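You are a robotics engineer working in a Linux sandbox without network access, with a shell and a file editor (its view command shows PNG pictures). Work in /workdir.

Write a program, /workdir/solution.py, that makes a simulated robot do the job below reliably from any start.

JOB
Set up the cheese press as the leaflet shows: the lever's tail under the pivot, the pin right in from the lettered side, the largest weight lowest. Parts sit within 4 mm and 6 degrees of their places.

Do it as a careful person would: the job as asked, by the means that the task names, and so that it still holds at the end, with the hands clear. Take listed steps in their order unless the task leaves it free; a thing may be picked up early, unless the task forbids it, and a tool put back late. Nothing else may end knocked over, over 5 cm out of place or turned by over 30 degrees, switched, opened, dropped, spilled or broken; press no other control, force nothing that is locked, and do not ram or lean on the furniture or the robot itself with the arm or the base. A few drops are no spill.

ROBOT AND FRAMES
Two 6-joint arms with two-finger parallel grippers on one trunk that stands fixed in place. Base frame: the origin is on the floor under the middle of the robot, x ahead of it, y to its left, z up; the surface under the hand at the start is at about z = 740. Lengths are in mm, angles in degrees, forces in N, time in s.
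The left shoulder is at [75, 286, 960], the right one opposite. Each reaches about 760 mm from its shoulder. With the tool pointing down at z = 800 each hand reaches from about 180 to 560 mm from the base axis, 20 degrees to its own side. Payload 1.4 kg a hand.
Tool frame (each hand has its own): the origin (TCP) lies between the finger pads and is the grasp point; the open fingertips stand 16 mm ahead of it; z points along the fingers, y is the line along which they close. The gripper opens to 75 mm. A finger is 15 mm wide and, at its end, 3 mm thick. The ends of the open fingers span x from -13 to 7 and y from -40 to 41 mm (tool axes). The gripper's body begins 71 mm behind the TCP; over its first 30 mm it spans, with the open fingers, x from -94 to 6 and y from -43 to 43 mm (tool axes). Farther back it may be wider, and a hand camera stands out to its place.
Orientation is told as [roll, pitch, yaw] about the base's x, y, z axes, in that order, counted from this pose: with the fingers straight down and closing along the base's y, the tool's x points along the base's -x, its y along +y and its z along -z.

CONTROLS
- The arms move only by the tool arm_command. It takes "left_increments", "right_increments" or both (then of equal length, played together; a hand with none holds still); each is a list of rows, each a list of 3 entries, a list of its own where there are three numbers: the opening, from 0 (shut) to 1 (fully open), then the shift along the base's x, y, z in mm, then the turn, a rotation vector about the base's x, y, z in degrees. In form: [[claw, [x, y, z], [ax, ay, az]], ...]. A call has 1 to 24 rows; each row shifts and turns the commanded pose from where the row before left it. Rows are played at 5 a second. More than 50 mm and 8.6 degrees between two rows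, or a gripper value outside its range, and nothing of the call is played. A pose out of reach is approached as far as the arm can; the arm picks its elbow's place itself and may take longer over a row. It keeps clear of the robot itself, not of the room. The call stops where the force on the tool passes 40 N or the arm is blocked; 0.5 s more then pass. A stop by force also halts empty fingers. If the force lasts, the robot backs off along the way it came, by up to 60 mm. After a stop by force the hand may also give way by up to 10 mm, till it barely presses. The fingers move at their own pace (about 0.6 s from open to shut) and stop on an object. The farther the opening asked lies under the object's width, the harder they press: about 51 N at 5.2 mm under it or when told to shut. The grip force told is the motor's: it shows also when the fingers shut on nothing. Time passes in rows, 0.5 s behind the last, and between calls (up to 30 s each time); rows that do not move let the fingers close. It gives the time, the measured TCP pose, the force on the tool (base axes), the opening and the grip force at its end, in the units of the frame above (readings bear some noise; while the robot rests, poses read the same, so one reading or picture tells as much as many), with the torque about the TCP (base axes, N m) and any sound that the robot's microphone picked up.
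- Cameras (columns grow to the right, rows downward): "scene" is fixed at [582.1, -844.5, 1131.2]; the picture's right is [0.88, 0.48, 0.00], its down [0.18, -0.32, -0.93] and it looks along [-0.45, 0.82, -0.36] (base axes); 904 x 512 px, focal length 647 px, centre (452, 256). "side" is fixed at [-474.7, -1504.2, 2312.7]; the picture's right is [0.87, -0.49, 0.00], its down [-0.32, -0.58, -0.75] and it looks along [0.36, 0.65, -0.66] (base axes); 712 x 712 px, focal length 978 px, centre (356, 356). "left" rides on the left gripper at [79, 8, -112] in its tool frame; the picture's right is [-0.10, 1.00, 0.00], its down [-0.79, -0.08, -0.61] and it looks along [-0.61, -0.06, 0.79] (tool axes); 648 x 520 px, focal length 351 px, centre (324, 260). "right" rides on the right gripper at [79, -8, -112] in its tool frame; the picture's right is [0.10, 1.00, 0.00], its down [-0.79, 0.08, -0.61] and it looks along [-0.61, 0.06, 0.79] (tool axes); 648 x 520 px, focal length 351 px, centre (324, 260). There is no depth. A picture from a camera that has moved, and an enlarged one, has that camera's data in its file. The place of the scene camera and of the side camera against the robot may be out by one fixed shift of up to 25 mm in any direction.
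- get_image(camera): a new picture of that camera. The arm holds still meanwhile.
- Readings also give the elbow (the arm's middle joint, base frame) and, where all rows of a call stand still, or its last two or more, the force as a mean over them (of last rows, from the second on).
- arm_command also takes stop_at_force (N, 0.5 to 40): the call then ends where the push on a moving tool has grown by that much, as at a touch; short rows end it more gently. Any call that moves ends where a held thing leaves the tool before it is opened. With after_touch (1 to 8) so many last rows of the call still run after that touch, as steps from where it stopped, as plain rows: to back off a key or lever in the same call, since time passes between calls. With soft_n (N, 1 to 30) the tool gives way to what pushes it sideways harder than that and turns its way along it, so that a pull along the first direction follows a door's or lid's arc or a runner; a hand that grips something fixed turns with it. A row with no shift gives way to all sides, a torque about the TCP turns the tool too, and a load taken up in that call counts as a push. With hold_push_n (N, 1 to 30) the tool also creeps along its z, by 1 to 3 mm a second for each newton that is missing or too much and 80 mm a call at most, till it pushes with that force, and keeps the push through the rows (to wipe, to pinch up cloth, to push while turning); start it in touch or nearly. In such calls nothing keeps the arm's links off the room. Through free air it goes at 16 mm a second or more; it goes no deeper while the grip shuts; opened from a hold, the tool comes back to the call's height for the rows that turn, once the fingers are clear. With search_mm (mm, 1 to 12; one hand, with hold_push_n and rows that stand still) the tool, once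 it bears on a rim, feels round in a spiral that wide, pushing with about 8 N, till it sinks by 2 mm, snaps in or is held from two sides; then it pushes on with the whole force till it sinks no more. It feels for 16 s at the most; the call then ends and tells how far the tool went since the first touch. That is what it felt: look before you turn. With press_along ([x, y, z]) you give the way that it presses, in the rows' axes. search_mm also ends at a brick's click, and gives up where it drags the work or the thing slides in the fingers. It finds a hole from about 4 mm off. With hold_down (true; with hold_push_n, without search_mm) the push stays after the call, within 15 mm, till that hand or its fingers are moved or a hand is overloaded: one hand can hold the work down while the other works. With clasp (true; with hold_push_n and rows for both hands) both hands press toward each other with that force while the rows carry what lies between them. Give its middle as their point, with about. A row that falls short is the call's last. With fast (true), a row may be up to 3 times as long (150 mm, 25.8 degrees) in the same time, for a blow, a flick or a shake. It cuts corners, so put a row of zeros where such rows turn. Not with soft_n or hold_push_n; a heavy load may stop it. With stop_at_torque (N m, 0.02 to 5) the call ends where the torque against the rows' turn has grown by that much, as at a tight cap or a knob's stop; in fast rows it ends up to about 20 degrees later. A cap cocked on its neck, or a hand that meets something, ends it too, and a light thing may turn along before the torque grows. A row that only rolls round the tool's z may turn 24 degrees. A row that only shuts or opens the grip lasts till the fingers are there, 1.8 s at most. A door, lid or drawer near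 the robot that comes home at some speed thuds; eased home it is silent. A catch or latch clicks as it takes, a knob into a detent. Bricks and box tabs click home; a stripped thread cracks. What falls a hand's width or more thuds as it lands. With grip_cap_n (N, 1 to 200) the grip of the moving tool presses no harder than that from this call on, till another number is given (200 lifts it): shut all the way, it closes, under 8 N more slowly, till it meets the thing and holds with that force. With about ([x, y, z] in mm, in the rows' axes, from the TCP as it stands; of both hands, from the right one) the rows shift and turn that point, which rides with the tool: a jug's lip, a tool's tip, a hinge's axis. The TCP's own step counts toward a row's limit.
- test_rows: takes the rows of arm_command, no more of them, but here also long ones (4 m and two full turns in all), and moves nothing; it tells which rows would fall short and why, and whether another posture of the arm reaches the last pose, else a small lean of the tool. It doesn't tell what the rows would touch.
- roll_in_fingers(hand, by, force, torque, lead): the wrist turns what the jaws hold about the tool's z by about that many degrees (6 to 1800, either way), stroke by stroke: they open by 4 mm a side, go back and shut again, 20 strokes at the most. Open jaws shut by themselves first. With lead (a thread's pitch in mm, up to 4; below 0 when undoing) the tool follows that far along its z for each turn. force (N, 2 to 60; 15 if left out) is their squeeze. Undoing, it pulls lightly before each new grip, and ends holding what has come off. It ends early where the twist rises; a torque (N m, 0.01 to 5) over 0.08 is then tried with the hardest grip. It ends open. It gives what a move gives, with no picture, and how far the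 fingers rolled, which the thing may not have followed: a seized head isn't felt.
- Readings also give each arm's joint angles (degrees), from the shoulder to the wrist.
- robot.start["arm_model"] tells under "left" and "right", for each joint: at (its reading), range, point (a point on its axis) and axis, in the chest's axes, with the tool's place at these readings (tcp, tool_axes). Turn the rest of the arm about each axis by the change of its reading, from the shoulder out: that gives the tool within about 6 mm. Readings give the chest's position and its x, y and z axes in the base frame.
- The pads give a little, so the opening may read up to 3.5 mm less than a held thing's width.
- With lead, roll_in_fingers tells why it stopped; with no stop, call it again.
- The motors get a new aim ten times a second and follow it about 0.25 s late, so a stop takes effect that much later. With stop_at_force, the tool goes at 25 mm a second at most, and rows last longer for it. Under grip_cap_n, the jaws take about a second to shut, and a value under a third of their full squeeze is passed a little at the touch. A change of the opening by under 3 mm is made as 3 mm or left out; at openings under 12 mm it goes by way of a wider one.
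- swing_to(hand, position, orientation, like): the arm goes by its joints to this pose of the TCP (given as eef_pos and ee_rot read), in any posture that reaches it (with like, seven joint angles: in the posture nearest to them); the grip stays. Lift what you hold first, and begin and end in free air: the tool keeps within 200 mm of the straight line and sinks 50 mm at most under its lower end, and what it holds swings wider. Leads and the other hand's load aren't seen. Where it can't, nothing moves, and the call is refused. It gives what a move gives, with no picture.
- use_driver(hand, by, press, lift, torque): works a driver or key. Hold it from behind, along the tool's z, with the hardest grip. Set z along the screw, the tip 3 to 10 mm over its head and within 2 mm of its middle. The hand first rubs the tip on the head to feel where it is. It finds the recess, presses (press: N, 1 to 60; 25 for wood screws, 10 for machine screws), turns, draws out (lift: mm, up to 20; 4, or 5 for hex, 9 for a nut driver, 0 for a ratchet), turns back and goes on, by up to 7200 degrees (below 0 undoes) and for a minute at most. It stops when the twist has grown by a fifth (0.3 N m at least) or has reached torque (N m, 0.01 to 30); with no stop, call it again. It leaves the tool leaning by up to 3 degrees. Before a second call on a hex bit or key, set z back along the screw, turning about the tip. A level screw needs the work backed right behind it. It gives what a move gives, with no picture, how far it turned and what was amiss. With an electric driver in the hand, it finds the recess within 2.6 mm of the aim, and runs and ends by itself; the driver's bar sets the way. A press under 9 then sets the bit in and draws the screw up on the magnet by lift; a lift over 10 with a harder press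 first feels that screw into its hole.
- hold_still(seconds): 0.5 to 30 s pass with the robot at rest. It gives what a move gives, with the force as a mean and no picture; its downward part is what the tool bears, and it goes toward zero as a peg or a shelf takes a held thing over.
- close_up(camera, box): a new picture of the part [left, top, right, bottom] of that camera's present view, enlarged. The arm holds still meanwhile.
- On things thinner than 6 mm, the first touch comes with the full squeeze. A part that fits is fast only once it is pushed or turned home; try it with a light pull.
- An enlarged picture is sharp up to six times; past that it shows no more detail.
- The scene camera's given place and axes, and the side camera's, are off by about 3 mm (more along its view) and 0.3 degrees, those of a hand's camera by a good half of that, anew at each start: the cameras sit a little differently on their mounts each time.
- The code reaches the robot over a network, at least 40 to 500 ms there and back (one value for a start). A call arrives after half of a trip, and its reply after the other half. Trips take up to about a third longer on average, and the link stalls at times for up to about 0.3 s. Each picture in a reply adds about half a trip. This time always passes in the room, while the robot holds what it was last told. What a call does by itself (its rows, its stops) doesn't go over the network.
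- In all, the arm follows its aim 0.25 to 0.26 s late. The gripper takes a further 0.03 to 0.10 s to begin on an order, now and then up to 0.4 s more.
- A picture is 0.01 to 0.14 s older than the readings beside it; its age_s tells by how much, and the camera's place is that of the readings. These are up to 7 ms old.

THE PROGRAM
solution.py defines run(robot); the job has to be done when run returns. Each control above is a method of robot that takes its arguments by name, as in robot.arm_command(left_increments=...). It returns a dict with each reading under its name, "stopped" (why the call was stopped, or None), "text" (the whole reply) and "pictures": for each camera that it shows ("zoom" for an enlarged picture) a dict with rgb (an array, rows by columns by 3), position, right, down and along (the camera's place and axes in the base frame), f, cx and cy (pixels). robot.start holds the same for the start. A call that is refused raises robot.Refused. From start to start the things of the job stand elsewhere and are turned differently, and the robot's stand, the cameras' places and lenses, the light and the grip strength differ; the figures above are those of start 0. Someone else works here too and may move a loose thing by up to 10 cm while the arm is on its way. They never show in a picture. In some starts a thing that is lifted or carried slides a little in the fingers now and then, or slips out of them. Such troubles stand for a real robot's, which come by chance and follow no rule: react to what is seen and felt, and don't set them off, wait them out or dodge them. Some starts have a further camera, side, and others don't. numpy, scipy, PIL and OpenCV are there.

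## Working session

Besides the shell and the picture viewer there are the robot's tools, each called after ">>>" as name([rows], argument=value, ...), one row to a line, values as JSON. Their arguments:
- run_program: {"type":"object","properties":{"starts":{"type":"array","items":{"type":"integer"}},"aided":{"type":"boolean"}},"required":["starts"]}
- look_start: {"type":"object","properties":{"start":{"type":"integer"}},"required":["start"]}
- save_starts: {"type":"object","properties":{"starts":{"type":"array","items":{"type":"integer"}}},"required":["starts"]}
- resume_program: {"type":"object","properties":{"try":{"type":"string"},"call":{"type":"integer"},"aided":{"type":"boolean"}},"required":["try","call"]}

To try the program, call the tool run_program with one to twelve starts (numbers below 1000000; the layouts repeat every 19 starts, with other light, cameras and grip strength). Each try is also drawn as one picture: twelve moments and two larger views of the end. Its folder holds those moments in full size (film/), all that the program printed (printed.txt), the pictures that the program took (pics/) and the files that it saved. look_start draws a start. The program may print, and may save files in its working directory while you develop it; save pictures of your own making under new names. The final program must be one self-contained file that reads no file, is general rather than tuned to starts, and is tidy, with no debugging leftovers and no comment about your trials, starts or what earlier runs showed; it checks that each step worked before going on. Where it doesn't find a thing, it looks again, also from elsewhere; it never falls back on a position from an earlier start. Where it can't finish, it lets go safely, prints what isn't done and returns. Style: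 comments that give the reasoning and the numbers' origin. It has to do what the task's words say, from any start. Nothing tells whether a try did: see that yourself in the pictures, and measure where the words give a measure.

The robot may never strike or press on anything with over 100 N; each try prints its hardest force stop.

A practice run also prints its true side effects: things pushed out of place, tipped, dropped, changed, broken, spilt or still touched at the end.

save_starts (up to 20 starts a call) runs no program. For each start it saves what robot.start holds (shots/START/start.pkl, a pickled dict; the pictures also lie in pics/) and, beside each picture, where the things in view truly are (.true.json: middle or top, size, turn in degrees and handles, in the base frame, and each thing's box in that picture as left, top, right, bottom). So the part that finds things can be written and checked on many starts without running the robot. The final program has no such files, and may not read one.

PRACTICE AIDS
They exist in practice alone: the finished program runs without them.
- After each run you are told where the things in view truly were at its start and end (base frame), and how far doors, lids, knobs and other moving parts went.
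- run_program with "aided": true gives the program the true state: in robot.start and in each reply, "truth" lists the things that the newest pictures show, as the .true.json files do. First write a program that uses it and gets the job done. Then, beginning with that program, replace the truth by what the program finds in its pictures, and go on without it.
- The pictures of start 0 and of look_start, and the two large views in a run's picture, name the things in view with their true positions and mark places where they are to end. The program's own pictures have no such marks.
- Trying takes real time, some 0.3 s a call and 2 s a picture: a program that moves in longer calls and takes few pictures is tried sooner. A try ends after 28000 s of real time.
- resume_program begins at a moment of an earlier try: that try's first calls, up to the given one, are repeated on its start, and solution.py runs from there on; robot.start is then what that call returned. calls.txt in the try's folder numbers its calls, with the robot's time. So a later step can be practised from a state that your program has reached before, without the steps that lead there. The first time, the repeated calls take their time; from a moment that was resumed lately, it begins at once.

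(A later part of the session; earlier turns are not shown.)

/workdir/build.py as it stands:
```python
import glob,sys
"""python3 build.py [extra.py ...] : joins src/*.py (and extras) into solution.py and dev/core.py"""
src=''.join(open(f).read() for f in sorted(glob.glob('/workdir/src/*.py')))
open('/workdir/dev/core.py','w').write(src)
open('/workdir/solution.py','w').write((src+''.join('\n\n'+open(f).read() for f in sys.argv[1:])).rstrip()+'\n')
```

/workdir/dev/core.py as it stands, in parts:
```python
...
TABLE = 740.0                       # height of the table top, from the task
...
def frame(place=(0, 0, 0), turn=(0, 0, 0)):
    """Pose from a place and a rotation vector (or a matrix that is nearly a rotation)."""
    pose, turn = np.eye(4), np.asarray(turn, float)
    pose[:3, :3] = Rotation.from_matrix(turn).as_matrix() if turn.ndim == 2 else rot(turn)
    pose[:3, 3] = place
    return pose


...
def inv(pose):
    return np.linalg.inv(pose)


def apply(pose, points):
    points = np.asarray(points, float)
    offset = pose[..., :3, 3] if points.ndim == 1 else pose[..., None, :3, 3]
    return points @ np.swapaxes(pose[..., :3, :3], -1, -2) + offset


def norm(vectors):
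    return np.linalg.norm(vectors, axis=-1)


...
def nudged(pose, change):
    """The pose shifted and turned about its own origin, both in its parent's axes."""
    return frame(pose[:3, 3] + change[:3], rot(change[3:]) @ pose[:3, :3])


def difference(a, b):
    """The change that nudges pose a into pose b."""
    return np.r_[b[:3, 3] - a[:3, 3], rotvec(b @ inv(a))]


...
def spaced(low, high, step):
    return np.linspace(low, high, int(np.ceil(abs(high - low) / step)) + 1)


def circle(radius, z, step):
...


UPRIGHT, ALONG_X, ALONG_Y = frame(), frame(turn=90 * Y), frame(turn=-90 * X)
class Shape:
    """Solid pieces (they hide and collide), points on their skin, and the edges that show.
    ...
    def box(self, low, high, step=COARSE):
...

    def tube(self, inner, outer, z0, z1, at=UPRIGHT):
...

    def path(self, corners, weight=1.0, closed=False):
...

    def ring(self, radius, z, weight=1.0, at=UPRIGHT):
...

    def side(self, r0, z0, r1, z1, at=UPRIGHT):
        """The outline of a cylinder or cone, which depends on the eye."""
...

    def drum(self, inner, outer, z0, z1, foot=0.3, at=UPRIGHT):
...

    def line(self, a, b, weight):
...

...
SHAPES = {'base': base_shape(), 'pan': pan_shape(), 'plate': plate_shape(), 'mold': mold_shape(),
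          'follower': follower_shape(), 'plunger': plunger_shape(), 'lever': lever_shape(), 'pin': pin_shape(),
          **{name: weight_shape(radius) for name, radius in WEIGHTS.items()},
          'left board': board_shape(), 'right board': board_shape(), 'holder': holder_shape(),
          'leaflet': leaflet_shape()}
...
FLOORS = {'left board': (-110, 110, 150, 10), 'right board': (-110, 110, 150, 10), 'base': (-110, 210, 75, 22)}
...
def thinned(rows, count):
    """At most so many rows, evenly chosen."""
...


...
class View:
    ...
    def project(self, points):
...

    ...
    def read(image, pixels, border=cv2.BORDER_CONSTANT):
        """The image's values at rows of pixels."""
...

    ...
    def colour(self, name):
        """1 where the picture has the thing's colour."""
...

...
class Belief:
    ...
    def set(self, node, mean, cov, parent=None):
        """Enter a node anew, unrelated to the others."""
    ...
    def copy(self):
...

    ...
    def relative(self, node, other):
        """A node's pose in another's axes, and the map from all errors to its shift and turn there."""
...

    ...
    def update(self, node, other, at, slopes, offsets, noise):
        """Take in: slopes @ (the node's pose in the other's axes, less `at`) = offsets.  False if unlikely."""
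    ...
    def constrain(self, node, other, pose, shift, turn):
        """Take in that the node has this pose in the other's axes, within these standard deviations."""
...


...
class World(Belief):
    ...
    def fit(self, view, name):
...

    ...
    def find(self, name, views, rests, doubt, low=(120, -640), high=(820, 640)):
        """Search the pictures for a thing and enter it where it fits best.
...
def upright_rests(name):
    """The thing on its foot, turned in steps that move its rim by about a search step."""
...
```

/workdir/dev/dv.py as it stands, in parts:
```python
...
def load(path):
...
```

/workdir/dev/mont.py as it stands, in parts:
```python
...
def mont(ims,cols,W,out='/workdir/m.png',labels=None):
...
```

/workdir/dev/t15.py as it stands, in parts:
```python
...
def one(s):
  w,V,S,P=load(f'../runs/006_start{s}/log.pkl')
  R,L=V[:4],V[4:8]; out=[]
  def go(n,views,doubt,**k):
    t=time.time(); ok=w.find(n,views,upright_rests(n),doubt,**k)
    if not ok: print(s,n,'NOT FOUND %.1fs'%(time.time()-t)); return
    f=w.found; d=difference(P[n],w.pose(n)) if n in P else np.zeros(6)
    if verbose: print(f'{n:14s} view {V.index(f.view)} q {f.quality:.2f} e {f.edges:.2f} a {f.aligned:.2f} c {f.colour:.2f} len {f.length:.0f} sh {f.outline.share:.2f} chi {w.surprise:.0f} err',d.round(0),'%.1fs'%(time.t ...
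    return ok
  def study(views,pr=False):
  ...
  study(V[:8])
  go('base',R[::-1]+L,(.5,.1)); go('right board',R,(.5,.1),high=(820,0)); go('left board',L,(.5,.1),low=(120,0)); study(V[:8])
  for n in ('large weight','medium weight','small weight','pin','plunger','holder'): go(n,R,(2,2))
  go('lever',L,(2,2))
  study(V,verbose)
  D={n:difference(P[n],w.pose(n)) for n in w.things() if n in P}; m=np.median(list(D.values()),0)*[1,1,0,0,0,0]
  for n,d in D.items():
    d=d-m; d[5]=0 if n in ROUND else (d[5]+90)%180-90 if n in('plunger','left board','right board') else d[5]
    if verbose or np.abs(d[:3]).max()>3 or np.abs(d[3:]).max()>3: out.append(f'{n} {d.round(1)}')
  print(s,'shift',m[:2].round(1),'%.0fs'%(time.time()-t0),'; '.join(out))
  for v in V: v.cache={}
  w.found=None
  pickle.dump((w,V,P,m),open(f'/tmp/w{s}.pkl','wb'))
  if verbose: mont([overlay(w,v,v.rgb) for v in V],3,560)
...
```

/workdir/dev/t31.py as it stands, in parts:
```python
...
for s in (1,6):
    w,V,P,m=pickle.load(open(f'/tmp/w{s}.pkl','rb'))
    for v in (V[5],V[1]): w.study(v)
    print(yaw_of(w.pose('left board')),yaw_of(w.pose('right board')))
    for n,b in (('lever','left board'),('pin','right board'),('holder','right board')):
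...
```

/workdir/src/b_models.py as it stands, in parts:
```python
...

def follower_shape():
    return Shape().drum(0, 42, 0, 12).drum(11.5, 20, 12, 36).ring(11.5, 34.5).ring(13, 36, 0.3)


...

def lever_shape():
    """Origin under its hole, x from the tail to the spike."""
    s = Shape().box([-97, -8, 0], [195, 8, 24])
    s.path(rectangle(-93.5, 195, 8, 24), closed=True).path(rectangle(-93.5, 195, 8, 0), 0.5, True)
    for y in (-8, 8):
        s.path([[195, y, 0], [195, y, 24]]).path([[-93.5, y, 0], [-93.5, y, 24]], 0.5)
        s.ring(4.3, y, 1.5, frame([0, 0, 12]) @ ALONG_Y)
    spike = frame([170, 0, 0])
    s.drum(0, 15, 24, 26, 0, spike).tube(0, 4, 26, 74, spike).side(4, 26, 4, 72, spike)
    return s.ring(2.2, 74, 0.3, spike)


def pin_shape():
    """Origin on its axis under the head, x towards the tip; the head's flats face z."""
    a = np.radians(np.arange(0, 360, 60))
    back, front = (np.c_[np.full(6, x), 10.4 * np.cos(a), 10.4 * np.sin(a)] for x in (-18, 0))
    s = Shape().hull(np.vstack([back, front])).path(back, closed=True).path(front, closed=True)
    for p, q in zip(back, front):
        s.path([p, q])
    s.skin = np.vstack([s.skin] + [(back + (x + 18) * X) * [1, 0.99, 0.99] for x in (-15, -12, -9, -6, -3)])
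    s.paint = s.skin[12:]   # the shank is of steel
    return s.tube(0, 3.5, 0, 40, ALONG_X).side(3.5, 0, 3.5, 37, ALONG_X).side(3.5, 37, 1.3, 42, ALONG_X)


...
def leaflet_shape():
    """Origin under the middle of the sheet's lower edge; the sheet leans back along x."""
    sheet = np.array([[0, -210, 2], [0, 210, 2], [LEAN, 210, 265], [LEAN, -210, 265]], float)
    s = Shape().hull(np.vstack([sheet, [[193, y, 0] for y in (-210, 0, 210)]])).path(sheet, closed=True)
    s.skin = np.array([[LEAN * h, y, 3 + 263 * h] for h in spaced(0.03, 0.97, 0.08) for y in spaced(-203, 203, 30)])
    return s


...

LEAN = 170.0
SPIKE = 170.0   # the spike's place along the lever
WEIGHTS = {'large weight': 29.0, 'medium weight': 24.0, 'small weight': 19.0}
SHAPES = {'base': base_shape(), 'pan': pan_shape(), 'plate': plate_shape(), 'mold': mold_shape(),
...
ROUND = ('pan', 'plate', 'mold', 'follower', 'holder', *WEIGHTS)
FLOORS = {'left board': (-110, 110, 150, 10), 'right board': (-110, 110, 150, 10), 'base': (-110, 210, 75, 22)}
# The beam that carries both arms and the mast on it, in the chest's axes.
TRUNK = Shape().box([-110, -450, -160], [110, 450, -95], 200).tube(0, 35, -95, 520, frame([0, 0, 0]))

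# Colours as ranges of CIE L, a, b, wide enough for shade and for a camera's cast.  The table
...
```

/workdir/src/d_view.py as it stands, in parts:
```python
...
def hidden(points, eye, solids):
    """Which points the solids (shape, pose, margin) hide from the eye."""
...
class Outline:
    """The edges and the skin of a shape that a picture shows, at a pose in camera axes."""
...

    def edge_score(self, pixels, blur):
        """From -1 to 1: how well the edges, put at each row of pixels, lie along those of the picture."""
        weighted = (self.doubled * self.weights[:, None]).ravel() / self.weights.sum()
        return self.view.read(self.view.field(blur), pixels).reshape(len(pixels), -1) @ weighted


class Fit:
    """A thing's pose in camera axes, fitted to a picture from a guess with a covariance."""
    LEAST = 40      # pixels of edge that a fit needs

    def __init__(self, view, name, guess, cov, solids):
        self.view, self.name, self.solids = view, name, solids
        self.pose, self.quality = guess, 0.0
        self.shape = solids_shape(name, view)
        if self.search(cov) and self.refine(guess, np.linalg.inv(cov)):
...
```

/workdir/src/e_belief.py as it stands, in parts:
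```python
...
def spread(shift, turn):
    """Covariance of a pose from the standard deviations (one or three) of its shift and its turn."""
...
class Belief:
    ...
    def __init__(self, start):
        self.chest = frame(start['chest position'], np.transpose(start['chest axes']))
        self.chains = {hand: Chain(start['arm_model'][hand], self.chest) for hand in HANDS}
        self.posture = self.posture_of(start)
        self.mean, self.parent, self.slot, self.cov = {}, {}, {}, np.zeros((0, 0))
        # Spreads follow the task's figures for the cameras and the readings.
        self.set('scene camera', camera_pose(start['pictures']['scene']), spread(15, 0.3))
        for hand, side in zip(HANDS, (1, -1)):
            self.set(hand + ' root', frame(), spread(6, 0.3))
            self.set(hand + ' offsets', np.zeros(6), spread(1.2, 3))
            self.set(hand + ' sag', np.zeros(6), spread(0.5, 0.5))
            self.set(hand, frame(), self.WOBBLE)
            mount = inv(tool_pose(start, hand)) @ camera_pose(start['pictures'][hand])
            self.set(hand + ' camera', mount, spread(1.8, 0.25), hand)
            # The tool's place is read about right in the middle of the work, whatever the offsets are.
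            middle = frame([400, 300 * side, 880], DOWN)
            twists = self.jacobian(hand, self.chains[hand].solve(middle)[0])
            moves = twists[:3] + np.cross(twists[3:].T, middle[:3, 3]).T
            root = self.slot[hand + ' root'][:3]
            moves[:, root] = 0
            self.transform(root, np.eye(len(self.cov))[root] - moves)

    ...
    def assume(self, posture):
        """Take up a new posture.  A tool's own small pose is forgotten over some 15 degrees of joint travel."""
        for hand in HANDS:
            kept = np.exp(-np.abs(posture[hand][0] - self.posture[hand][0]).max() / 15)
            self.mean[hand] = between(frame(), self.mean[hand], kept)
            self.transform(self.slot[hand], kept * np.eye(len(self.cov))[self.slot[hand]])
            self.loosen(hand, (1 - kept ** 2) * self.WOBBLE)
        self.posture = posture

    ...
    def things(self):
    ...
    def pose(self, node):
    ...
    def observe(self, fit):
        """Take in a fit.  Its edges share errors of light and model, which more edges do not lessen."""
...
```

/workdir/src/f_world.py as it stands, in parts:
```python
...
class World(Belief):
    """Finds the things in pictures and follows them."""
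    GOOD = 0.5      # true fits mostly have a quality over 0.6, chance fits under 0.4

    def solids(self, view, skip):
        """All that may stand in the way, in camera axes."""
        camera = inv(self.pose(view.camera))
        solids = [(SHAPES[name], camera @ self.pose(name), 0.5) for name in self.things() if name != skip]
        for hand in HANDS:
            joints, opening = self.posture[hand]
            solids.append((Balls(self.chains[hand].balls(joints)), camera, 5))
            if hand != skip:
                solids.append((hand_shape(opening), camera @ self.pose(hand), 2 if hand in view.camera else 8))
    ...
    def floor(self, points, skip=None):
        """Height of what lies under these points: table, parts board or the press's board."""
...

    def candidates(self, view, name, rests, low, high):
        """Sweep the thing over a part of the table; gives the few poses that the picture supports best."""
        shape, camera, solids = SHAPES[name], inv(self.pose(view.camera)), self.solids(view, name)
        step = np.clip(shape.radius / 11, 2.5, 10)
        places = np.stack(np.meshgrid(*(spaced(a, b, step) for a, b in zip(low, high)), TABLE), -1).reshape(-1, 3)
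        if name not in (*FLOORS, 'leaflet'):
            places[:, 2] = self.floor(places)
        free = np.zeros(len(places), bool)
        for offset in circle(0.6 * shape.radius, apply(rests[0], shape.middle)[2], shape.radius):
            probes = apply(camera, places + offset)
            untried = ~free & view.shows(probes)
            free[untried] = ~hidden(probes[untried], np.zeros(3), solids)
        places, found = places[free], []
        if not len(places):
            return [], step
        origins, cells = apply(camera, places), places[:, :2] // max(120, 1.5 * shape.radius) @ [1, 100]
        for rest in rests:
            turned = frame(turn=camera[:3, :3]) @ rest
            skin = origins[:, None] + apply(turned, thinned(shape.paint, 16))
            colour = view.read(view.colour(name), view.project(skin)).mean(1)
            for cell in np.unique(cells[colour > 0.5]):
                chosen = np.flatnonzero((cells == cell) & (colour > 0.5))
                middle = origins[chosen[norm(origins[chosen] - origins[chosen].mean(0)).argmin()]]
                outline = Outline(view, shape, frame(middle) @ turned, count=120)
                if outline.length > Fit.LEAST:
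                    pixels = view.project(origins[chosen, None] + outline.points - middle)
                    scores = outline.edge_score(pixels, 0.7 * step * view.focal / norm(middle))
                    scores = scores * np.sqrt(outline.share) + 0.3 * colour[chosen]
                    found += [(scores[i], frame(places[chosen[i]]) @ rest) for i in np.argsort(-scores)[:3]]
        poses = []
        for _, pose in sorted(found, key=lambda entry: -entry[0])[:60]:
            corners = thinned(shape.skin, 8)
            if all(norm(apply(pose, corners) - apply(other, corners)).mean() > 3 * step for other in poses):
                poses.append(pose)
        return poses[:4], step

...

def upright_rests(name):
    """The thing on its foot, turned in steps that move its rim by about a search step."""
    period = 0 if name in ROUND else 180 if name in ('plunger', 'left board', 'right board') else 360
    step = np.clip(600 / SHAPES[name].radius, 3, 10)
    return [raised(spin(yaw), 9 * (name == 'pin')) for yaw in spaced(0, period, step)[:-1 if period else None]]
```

View /workdir/m.png

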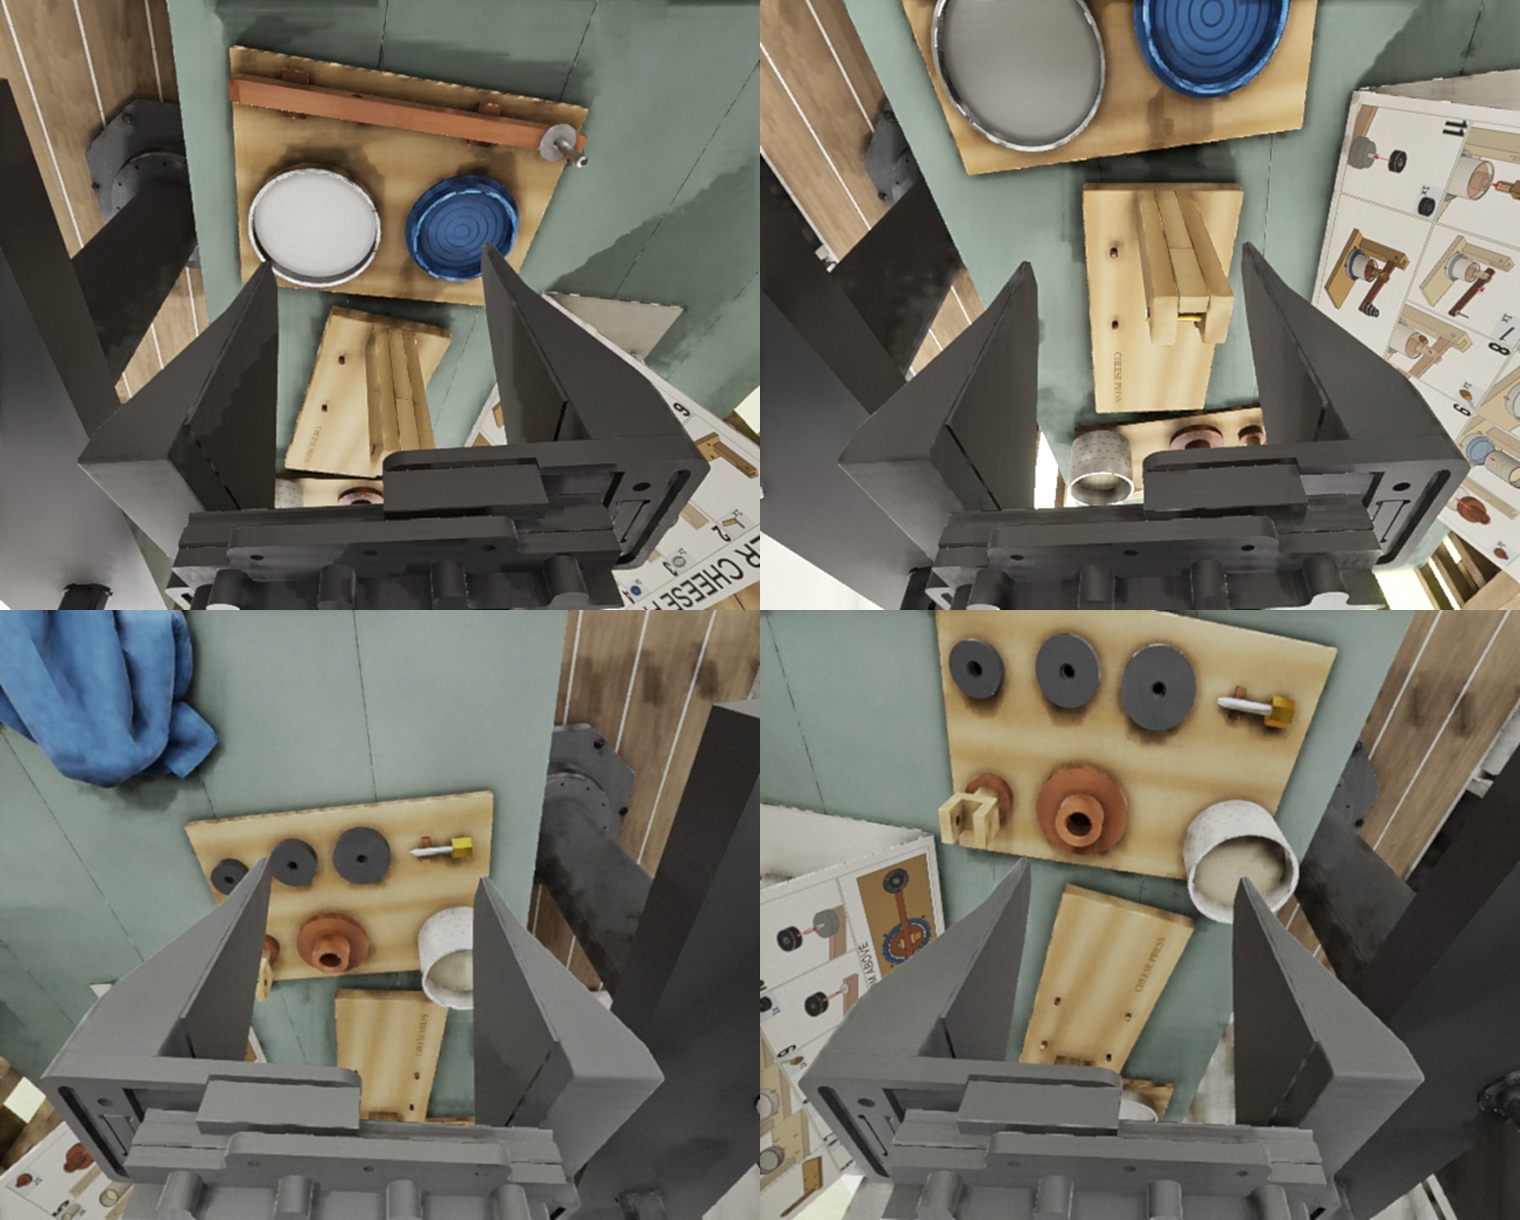

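```bash
cd /workdir; python3 - <<'E'
import re
def sub(f,a,b):
    s=open(f).read(); assert a in s,(f,a); open(f,'w').write(s.replace(a,b))
f='src/b_models.py'
sub(f,"""    sheet = np.array([[0, -210, 2], [0, 210, 2], [LEAN, 210, 265], [LEAN, -210, 265]], float)""","""    sheet = np.array([[0, -210, 4], [0, 210, 4], [151, 210, 264], [151, -210, 264]], float)""")
sub(f,"[[LEAN * h, y, 3 + 263 * h]","[[151 * h, y, 5 + 260 * h]")
sub(f,"LEAN = 170.0\n","")
sub(f,"""# The beam that carries both arms and the mast on it, in the chest's axes.
TRUNK = Shape().box([-110, -450, -160], [110, 450, -95], 200).tube(0, 35, -95, 520, frame([0, 0, 0]))
""","""# The beam with the mast and the feet of both arms on it, in the chest's axes.
TRUNK = Shape().box([-140, -450, -160], [140, 450, -95], 200).tube(0, 35, -95, 520)
TRUNK.tube(0, 55, -95, 40, frame([60, 300, 0])).tube(0, 55, -95, 40, frame([60, -300, 0]))
""")
f='src/e_belief.py'
sub(f,"""            kept = np.exp(-np.abs(posture[hand][0] - self.posture[hand][0]).max() / 15)
""","""            travel = np.abs(posture[hand][0] - self.posture[hand][0]).max()
            kept = 0.85 * np.exp(-travel / 15) if travel > 0.005 else 1.0
""")
sub(f,'''"""Take up a new posture.  A tool's own small pose is forgotten over some 15 degrees of joint travel."""''','''"""Take up a new posture.

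        A tool's own small pose is forgotten over some 15 degrees of joint travel, and a part of it
        (the 0.5 mm of noise in the readings) with any move.
        """''')
sub(f,"spread(1.8, 0.25), hand","spread(1.8, 0.2), hand")
E
python3 build.py; cd dev; cat > t32.py <<'E'
from dv import *
np.set_printoptions(suppress=True)
def one(s):
  w,V,S,P=load(f'../runs/006_start{s}/log.pkl')
  R,L=V[:4],V[4:8]; out=[]; T={}
  def go(n,views,doubt,**k):
    t=time.time(); ok=w.find(n,views,upright_rests(n),doubt,**k); T[n]=time.time()-t
    if not ok: print(s,n,'NOT FOUND %.1fs'%(time.time()-t))
  def study(views):
    for v in views: w.study(v)
  t0=time.time()
  for v in V[:8]:
    w.assume(v.posture); h=v.camera.split()[0]; f=w.fit(v,h); ok=f.quality>.5 and w.observe(f)
    if not ok: print('%.2f'%f.quality,ok,end=' ')
  for n,v in (('mold',R),('follower',R),('pan',L),('plate',L),('lever',L)): go(n,v,(8,3))
  study(V[:8])
  go('base',R[::-1]+L,(.5,.1)); go('right board',R,(.5,.1),high=(820,0)); go('left board',L,(.5,.1),low=(120,0)); study(V[:8])
  for n in ('large weight','medium weight','small weight','pin','plunger','holder'): go(n,R,(2,2))
  study(V)
  go('leaflet',[S['scene']]+V[:8][::-1],(.5,.1))
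  study(V+[S['scene']])
  D={n:difference(P[n],w.pose(n)) for n in w.things() if n in P}; m=np.median(list(D.values()),0)*[1,1,0,0,0,0]
  for n,d in D.items():
    d=d-m; d[5]=0 if n in ROUND else (d[5]+90)%180-90 if n in('plunger','left board','right board') else d[5]
    if np.abs(d[:3]).max()>3 or np.abs(d[3:]).max()>3: out.append(f'{n} {d.round(1)}')
  print(s,'shift',m[:2].round(1),'%.0fs'%(time.time()-t0),'; '.join(out), {n:round(t) for n,t in T.items() if t>4})
  for v in V: v.cache={}
  w.found=None
  pickle.dump((w,V,P,m),open(f'/tmp/w{s}.pkl','wb'))
for s in sys.argv[1:]: one(s)
E
export OMP_NUM_THREADS=1; python3 t32.py 0 1 2 3 5 6 > /tmp/a.txt 2>&1 & python3 t32.py 8 10 11 15 17 18 > /tmp/b.txt 2>&1; wait; cat /tmp/a.txt /tmp/b.txt; python3 t31.py
```

```text
0 small weight NOT FOUND 6.2s
0 shift [-0.  -0.7] 58s left board [38.6 42.  -0.3 -0.2  0.4 90. ] {'base': 14, 'small weight': 6, 'holder': 6}
1 shift [-1.2  1.4] 62s  {'base': 14, 'small weight': 5, 'pin': 4, 'plunger': 6, 'holder': 6}
2 shift [2.5 0.6] 52s lever [0.4 0.8 0.2 4.5 0.5 0.2] {'base': 8, 'small weight': 7, 'plunger': 7, 'leaflet': 5}
3 shift [-0.1 -0.7] 70s  {'base': 15, 'small weight': 8, 'pin': 4, 'plunger': 5, 'holder': 8, 'leaflet': 5}
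5 shift [-1.1 -1.5] 71s plate [ 0.   1.3  0.3  0.2 10.7  0. ] {'base': 18, 'small weight': 7, 'plunger': 7, 'holder': 7, 'leaflet': 5}
6 left board NOT FOUND 2.4s
6 shift [-1.6 -1.5] 80s  {'base': 16, 'plunger': 6, 'holder': 7, 'leaflet': 24}
8 shift [-2.1 -0.4] 58s leaflet [-48.5  21.5  -0.5   0.   -0.4  12.9] {'base': 15, 'plunger': 6, 'holder': 5}
10 shift [ 0.7 -1.7] 69s  {'base': 15, 'medium weight': 5, 'small weight': 6, 'pin': 4, 'plunger': 6, 'holder': 6, 'leaflet': 5}
11 shift [-2.5  1.1] 66s pan [ 4.2  3.1  0.4  1.4 -0.9  0. ]; plate [3.6 1.6 1.3 0.2 0.4 0. ]; lever [ 4.8  2.1  2.9 -0.5  0.3 -0.4]; left board [ 4.5  2.5  0.1  0.1  0.6 -0.4]; leaflet [32.2 30.  -0.8 -0.  -0.  -0.4] {'base': 13, 'plunger': 6, 'leaflet': 17}
15 shift [2.6 2.1] 51s  {'base': 9, 'holder': 7, 'leaflet': 5}
17 left board NOT FOUND 1.7s
17 shift [1.  2.4] 60s  {'base': 13, 'pin': 6, 'plunger': 6, 'holder': 7, 'leaflet': 4}
18 shift [-0.3 -1.3] 57s leaflet [-0.7 18.3 -1.2  0.3  0.   0.9] {'base': 14, 'pin': 7, 'plunger': 6, 'leaflet': 4}
89.62415546317465 90.11507425415081
lever [84.7 50.  11.2] -89.97315280397632
pin [-61.1 109.8  20.3] -90.21211933679274
holder [  50.8 -115.    10.3] -90.12696747723018Traceback (most recent call last):
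  File "/workdir/dev/t31.py", line 15, in <module>
    print(yaw_of(w.pose('left board')),yaw_of(w.pose('right board')))
                 ~~~~~~^^^^^^^^^^^^^^
  File "/workdir/dev/core.py", line 813, in pose
    return frame() if node is None else self.parent_pose(node) @ self.mean[node]
                                        ~~~~~~~~~~~~~~~~^^^^^^
  File "/workdir/dev/core.py", line 810, in parent_pose
    return self.flange(node) if node in HANDS else self.pose(self.parent[node])
                                                             ~~~~~~~~~~~^^^^^^
KeyError: 'left board'
```

View /workdir/m.png

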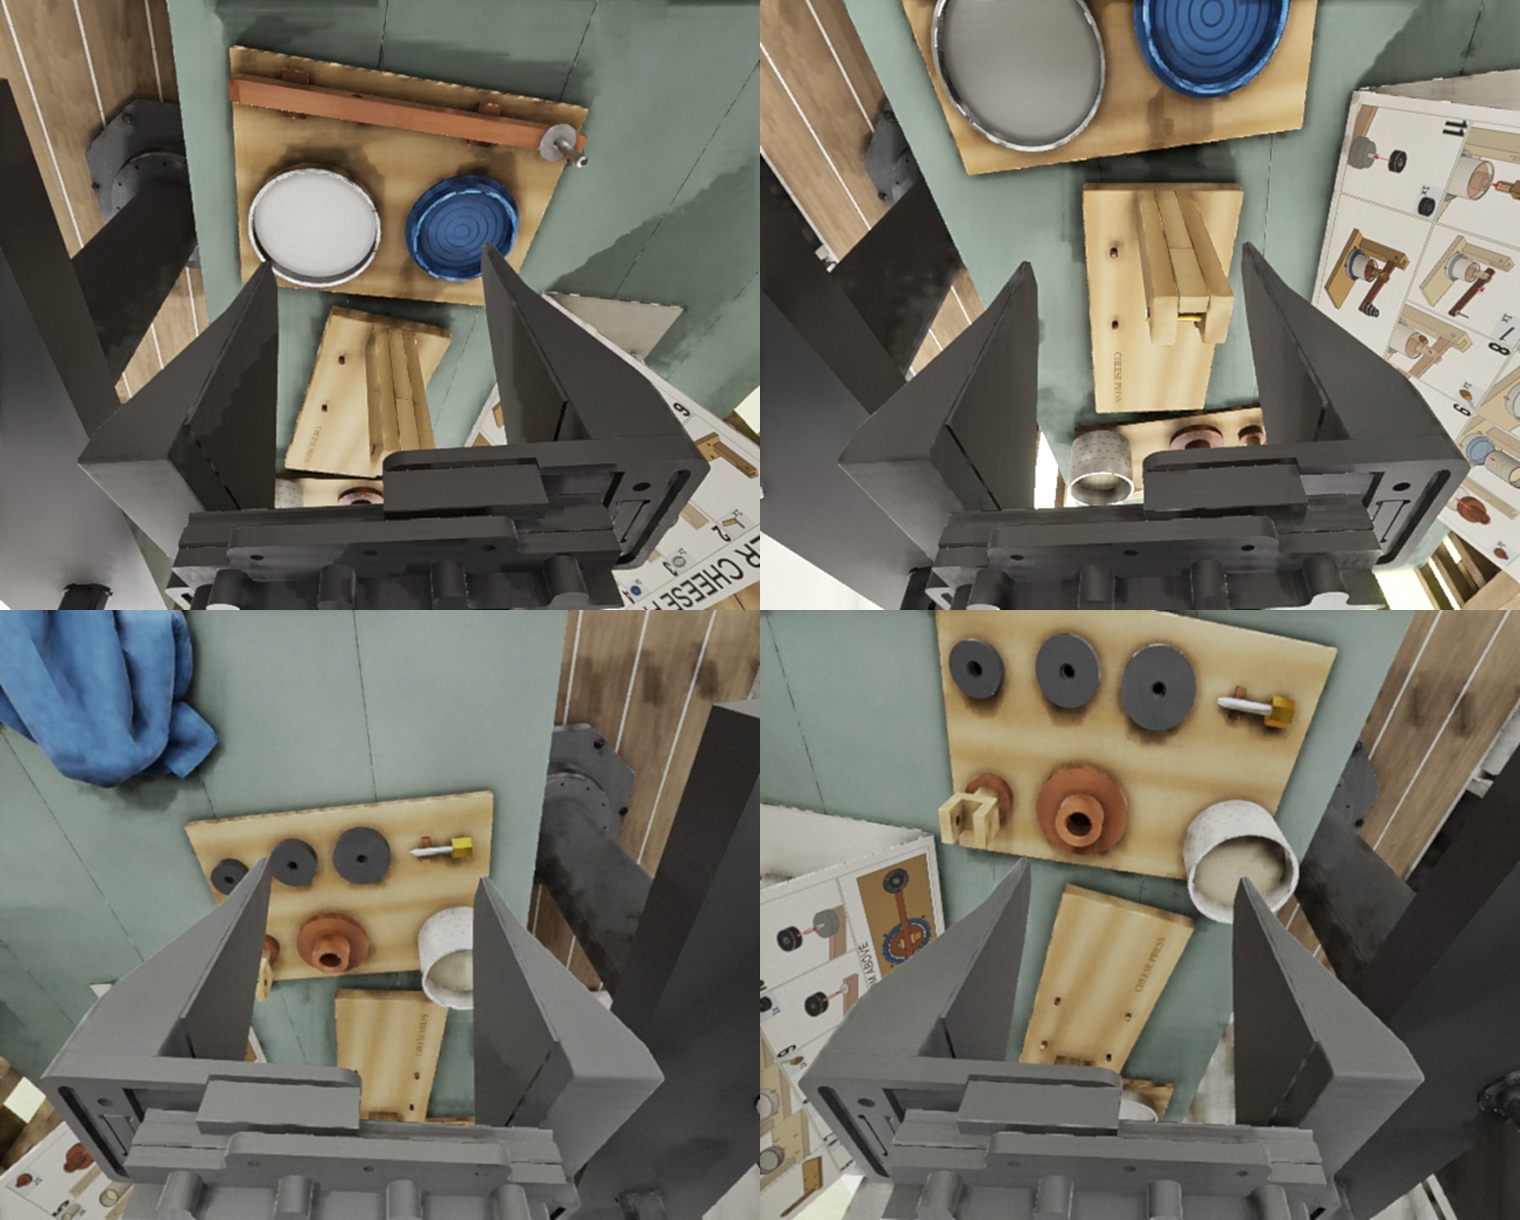

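```bash
cd /workdir/dev; cat > t33.py <<'E'
from dv import *
np.set_printoptions(suppress=True,precision=2)
for s in (0,6,17,8,11):
    w,V,P,m=pickle.load(open(f'/tmp/w{s}.pkl','rb'))
    n='left board' if s in (0,6,17) else 'leaflet'
    w.mean.pop(n,None)
    for i in (range(4,8) if n!='leaflet' else range(8)):
        v=V[i]; w.assume(v.posture)
        t=w.copy(); t.set(n,nudged(P[n],m),spread([4,4,.5],[.1,.1,1])); f=t.fit(v,n)
        cam=inv(w.pose(v.camera)); sk=apply(cam@t.pose(n),thinned(SHAPES[n].paint,16))
        col=v.read(v.colour(n),v.project(sk)[None]).mean()
        print(s,i,'true fit q %.2f share %.2f len %.0f col16 %.2f'%(f.quality,f.share,f.length,col))
E
OMP_NUM_THREADS=1 python3 t33.py
```

```text
0 4 true fit q 0.91 share 0.21 len 399 col16 0.06
0 5 true fit q 0.79 share 0.52 len 810 col16 0.32
0 6 true fit q 0.89 share 0.44 len 552 col16 0.25
0 7 true fit q 0.90 share 0.33 len 510 col16 0.22
6 4 true fit q 0.89 share 0.41 len 423 col16 0.40
6 5 true fit q 0.87 share 0.54 len 846 col16 0.50
6 6 true fit q 0.92 share 0.14 len 393 col16 0.01
6 7 true fit q 0.94 share 0.07 len 282 col16 0.00
17 4 true fit q 0.86 share 0.36 len 504 col16 0.08
17 5 true fit q 0.70 share 0.47 len 600 col16 0.16
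17 6 true fit q 0.84 share 0.57 len 853 col16 0.15
17 7 true fit q 0.87 share 0.51 len 531 col16 0.16
8 0 true fit q 0.81 share 0.62 len 645 col16 0.71
8 1 true fit q 0.89 share 0.12 len 144 col16 0.88
8 2 true fit q 0.76 share 0.28 len 507 col16 0.71
8 3 true fit q 0.74 share 0.40 len 441 col16 0.69
8 4 true fit q 0.85 share 0.37 len 384 col16 0.38
8 5 true fit q 0.91 share 0.05 len 93 col16 0.24
8 6 true fit q 0.84 share 0.17 len 390 col16 0.62
8 7 true fit q 0.86 share 0.27 len 300 col16 0.62
11 0 true fit q 0.79 share 0.39 len 480 col16 0.50
11 1 true fit q 0.91 share 0.04 len 195 col16 0.88
11 2 true fit q 0.61 share 0.26 len 273 col16 0.56
11 3 true fit q 0.74 share 0.38 len 372 col16 0.45
11 4 true fit q 0.85 share 0.43 len 402 col16 0.68
11 5 true fit q 0.91 share 0.03 len 102 col16 0.35
11 6 true fit q 0.82 share 0.26 len 294 col16 0.74
11 7 true fit q 0.81 share 0.41 len 459 col16 0.38
```

```bash
cd /workdir; python3 - <<'E'
s=open('src/f_world.py').read()
i=s.index('    def candidates('); j=s.index('def upright_rests')
new='''    def uncovered(self, view, name, height):
        """1 where the picture shows the level at this height, 0 where something known is in the way."""
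        camera = self.pose(view.camera)
        pixels = np.stack(np.meshgrid(*(np.arange(2, size, 5) for size in view.size)), -1)
        rays = np.dstack([(pixels - view.centre) / view.focal, np.ones(pixels.shape[:2])])
        depths = (camera[2, 3] - height) / np.maximum(-rays @ camera[2, :3], 0.05)
        covered = hidden((rays * depths[..., None]).reshape(-1, 3), np.zeros(3), self.solids(view, name))
        return cv2.resize(np.float32(~covered).reshape(depths.shape), tuple(view.size))

    def candidates(self, view, name, rests, low, high):
        """Sweep the thing over a part of the table; gives the few poses that the picture supports best."""
        shape, camera = SHAPES[name], inv(self.pose(view.camera))
        step = np.clip(shape.radius / 11, 2.5, 14)
        places = np.stack(np.meshgrid(*(spaced(a, b, step) for a, b in zip(low, high)), TABLE), -1).reshape(-1, 3)
        if name not in (*FLOORS, 'leaflet'):
            places[:, 2] = self.floor(places)
        mask = self.uncovered(view, name, TABLE + 12 + apply(rests[0], shape.paint)[:, 2].mean())
        tint, found = np.dstack([view.colour(name) * mask, mask]), []
        origins, cells = apply(camera, places), places[:, :2] // max(120, 1.5 * shape.radius) @ [1, 100]
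        for rest in rests:
            turned = frame(turn=camera[:3, :3]) @ rest
            skin = origins[:, None] + apply(turned, thinned(shape.paint, 16))
            coloured, seen = view.read(tint, view.project(skin)).mean(1).T
            likely = (seen > 0.25) & (coloured > 0.5 * seen)
            for cell in np.unique(cells[likely]):
                chosen = np.flatnonzero((cells == cell) & likely)
                middle = origins[chosen[norm(origins[chosen] - origins[chosen].mean(0)).argmin()]]
                outline = Outline(view, shape, frame(middle) @ turned, count=120)
                if outline.length > Fit.LEAST:
                    pixels = view.project(origins[chosen, None] + outline.points - middle)
                    scores = outline.edge_score(pixels, 0.7 * step * view.focal / norm(middle), mask)
                    scores = scores * np.sqrt(outline.share) + 0.3 * coloured[chosen] / seen[chosen]
                    found += [(scores[i], frame(places[chosen[i]]) @ rest) for i in np.argsort(-scores)[:3]]
            if len(rests) > 1 and rest is rests[0]:
                # Where nothing of the colour shows within its radius, no other rest can fit either.
                origins, cells, places = (a[self.near_colour(view, tint, origins, shape)] for a in (origins, cells, places))
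        poses = []
        for _, pose in sorted(found, key=lambda entry: -entry[0])[:60]:
            corners = thinned(shape.skin, 8)
            if all(norm(apply(pose, corners) - apply(other, corners)).mean() > 3 * step for other in poses):
                poses.append(pose)
        return poses[:4], step

    def find(self, name, views, rests, doubt, low=(120, -640), high=(820, 640)):
        """Search the pictures for a thing and enter it where they agree best.

        Doubt is the standard deviation of its height and of its tilt from one of the rests.
        """
        best, most = None, 0
        for view in views:
            self.assume(view.posture)
            poses, step = self.candidates(view, name, rests, low, high)
            for pose in poses:
                twin = self.copy()
                twin.set(name, pose, spread([100, 100, doubt[0]], [doubt[1], doubt[1], 8]))
                # Where it lies in the picture is known to a step, however far off the camera may be.
                twin.constrain(name, view.camera, twin.relative(name, view.camera)[0], [step, step, 3 * step], 90)
                merit = twin.support(view, name, 0.3)
                if merit:
                    merit += sum(twin.support(other, name, 0.15) for other in views if other is not view)
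                if merit > most:
                    best, most = twin, merit
                if most > self.SURE:
                    break
            if most > self.SURE:
                break
        if best:
            vars(self).update(vars(best))
        return best is not None

    def support(self, view, name, least):
        """Take in what a picture shows of one thing, if at least this share of it; gives how much that is worth."""
        self.assume(view.posture)
        fit = self.fit(view, name)
        taken = fit.quality > self.GOOD and fit.share > least and self.observe(fit)
        return (fit.quality - self.GOOD) * fit.share if taken else 0


'''
# keep it simple: no pre-filter between rests
a=new.index("            if len(rests) > 1 and rest is rests[0]:"); b=new.index("        poses = []\n")
new=new[:a]+new[b:]
new=new.replace("""        origins, cells = apply(camera, places), places[:, :2] // max(120, 1.5 * shape.radius) @ [1, 100]
""","""        around = np.vstack([circle(r * shape.radius, 0, 0.7 * shape.radius) for r in (0.2, 0.7)]) + Z * 10
        places = places[view.read(tint, view.project(apply(camera, places[:, None] + around)))[..., 0].any(1)]
        if not len(places):
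            return [], step
        origins, cells = apply(camera, places), places[:, :2] // max(120, 1.5 * shape.radius) @ [1, 100]
""")
s=s[:i]+new+s[j:]
s=s.replace("""chance fits under 0.4
""","""chance fits under 0.4
    SURE = 0.35     # the worth of one very good fit of a whole thing, or of two fair ones
""")
open('src/f_world.py','w').write(s)
s=open('src/d_view.py').read()
a=s.index('    def edge_score('); b=s.index('class Fit')
s=s[:a]+'''    def edge_score(self, pixels, blur, mask=None):
        """From -1 to 1: how well the edges, put at each row of pixels, lie along those of the picture."""
        field, weights = self.view.read(self.view.field(blur), pixels), self.weights / self.weights.sum()
        if mask is None:
            return field.reshape(len(pixels), -1) @ (self.doubled * weights[:, None]).ravel()
        seen = self.view.read(mask, pixels)
        return (np.einsum('pnk,nk->pn', field, self.doubled) * seen) @ weights / np.sqrt(np.maximum(seen @ weights, 0.2))


'''+s[b:]
open('src/d_view.py','w').write(s)
E
python3 build.py; cd dev; export OMP_NUM_THREADS=1; python3 t32.py 0 1 2 3 5 6 > /tmp/a.txt 2>&1 & python3 t32.py 8 10 11 15 17 18 > /tmp/b.txt 2>&1; wait; cat /tmp/a.txt /tmp/b.txt
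```

```text
0 small weight NOT FOUND 1.6s
0 shift [-0.5  0.4] 33s  {'leaflet': 6}
1 shift [-1.2  1.5] 31s  {}
2 shift [0.7 0.7] 36s lever [-3.6 -0.3  1.5  1.2  0.1  0.2] {'base': 4, 'plunger': 6, 'leaflet': 5}
3 shift [ 1.3 -0.2] 39s  {'base': 4, 'plunger': 6, 'leaflet': 5}
5 shift [-1.1 -1.2] 37s plate [-1.2  1.9 -0.1  0.1 10.7  0. ]; lever [ 59.8  -4.    1.8   0.    0.8 179.8] {'base': 4, 'plunger': 6}
6 shift [-2.1 -0.9] 33s  {'base': 4, 'leaflet': 5}
8 shift [-1.4 -0.2] 37s lever [ 62.7   5.7   1.8   0.2  -0.9 179.6] {'plunger': 5, 'leaflet': 11}
10 shift [ 1.3 -1.5] 38s  {'plunger': 6, 'leaflet': 4}
11 shift [-2.7  1. ] 30s pan [ 5.4  3.6  0.5  0.8 -0.2  0. ]; plate [5.1 2.1 0.8 0.2 0.4 0. ]; lever [ 6.6  2.9  2.3 -0.6  0.4 -0.4]; left board [ 6.   3.2 -0.2  0.2  0.7 -0.4]; leaflet [ 3.3  4.5  0.9 -0.2 -0.3 -1.3] {}
15 shift [-1.1  3.4] 32s lever [-15.4  -0.5   6.   -0.4  -1.9   0.6] {'leaflet': 5}
17 left board NOT FOUND 2.0s
17 shift [0.8 2.2] 33s lever [  62.7   -5.     0.2    0.2   -0.4 -179.6] {'base': 4}
18 shift [-1.2 -1.5] 31s  {'leaflet': 4}
```

```bash
cd /workdir; cat > dev/ed.py <<'E'
def sub(f,a,b,n=1):
    f='/workdir/src/'+f if not f.startswith('/') else f
    s=open(f).read(); assert s.count(a)>=1,(f,a); assert n==0 or s.count(a)==n,(f,a,s.count(a)); open(f,'w').write(s.replace(a,b))
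def cut(f,a,b,new):
    f='/workdir/src/'+f if not f.startswith('/') else f
    s=open(f).read(); i=s.index(a); j=s.index(b,i+1) if b else len(s); open(f,'w').write(s[:i]+new+s[j:])
E
cd dev; python3 - <<'E'
from ed import *
cut('b_models.py','def lever_shape','def pin_shape','''def lever_shape():
    """Origin under its hole, x from the tail to the spike.  Its long edges weigh less: they fit either way round."""
    s = Shape().box([-97, -8, 0], [195, 8, 24])
    for x in (-93.5, 195):
        s.path([[x, -8, 0], [x, -8, 24], [x, 8, 24], [x, 8, 0]], 1.0 if x > 0 else 0.7)
    for y in (-8, 8):
        s.path([[-93.5, y, 24], [195, y, 24]], 0.4).path([[-93.5, y, 0], [195, y, 0]], 0.25)
        s.ring(4.3, y, 1.5, frame([0, 0, 12]) @ ALONG_Y)
    spike = frame([SPIKE, 0, 0])
    s.drum(0, 15, 24, 26, 0, spike).tube(0, 4, 26, 74, spike).side(4, 26, 4, 72, spike)
    return s.ring(2.2, 74, 0.3, spike)


''')
sub('f_world.py','''                if most > self.SURE:
                    break
            if most''','''            if most''')
E
cd ..; python3 build.py; cd dev; export OMP_NUM_THREADS=1; python3 t32.py 0 1 2 3 5 6 > /tmp/a.txt 2>&1 & python3 t32.py 8 10 11 15 17 18 > /tmp/b.txt 2>&1; wait; cat /tmp/a.txt /tmp/b.txt
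```

```text
0 small weight NOT FOUND 1.5s
0 shift [-0.6 -0.1] 36s  {'base': 4, 'leaflet': 5}
1 shift [-1.1  1.6] 33s  {'base': 4}
2 shift [1.5 1.1] 35s lever [-4.7 -1.   1.6 -0.2 -0.1  0.2] {'base': 4, 'plunger': 5, 'leaflet': 4}
3 shift [-1.3  0.1] 35s  {'plunger': 5, 'leaflet': 5}
5 shift [-1.6 -1.2] 38s plate [-0.9  1.8 -0.1  0.1 10.8  0. ] {'base': 4, 'plunger': 5, 'leaflet': 4}
6 shift [-2.  -0.8] 34s  {'base': 5, 'leaflet': 5}
8 shift [-1.5 -0.4] 40s  {'plunger': 5, 'leaflet': 11}
10 shift [ 1.4 -1.6] 41s  {'base': 5, 'plunger': 6, 'leaflet': 5}
11 shift [-0.7  1.3] 29s lever [ 1.4  0.7  3.2 -0.4  0.4 -0.1] {}
15 shift [-0.5  3.2] 31s plate [-3.1  1.   0.1  0.3  0.1  0. ]; lever [-5.7 -0.6  2.6 -0.2 -0.1  0.1] {'leaflet': 5}
17 left board NOT FOUND 1.8s
17 shift [1.5 2.2] 34s  {'base': 4}
18 shift [-0.4 -1.5] 31s  {'leaflet': 4}
```

```bash
cd /workdir/dev; cat > t34.py <<'E'
from dv import *
np.set_printoptions(suppress=True,precision=1)
w,V,P,m=pickle.load(open(f'/tmp/w17.pkl','rb'))
v=V[6]; w.study(v); n='left board'
cam=inv(w.pose(v.camera)); px=v.project(apply(cam@P[n],SHAPES[n].paint)); o=Outline(v,SHAPES[n],cam@P[n],w.solids(v,n))
print(np.percentile(v.read(v.lab,v.project(o.skin)[None])[0],[10,50,90],axis=0))
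def ortho(w,v,name,z,x0,x1,y0,y1,k=3):
    w.assume(v.posture); T=inv(w.pose(v.camera))@w.pose(name)
    xs,ys=np.meshgrid(np.arange(x0,x1,1/k),np.arange(y1,y0,-1/k))
    px=v.project(apply(T,np.stack([xs,ys,0*xs+z],-1).reshape(-1,3))).reshape(*xs.shape,2).astype(np.float32)
    im=cv2.remap(v.rgb,px,None,cv2.INTER_CUBIC)
    for x in range(int(np.ceil(x0/20))*20,x1,20): cv2.line(im,((x-x0)*k,0),((x-x0)*k,8),(255,0,0)); cv2.putText(im,str(x),((x-x0)*k-8,20),0,.35,(255,0,0))
    for y in range(int(np.ceil(y0/20))*20,y1,20): cv2.line(im,(0,(y1-y)*k),(8,(y1-y)*k),(255,0,0)); cv2.putText(im,str(y),(10,(y1-y)*k+4),0,.35,(255,0,0))
    return im
ims=[v.rgb[:, 100:330]]
for s in (1,):
    w,V,P,m=pickle.load(open(f'/tmp/w{s}.pkl','rb'))
    w.study(V[5]); ims.append(ortho(w,V[5],'left board',18,20,130,-125,125))
    w.study(V[2]); ims.append(ortho(w,V[2],'right board',15,-120,-10,-100,150))
mont(ims,3,330)
E
OMP_NUM_THREADS=1 python3 t34.py
```

```text
[[29.6 -0.7  7.5]
 [54.   6.6 21.9]
 [68.2 10.7 29.8]]
```

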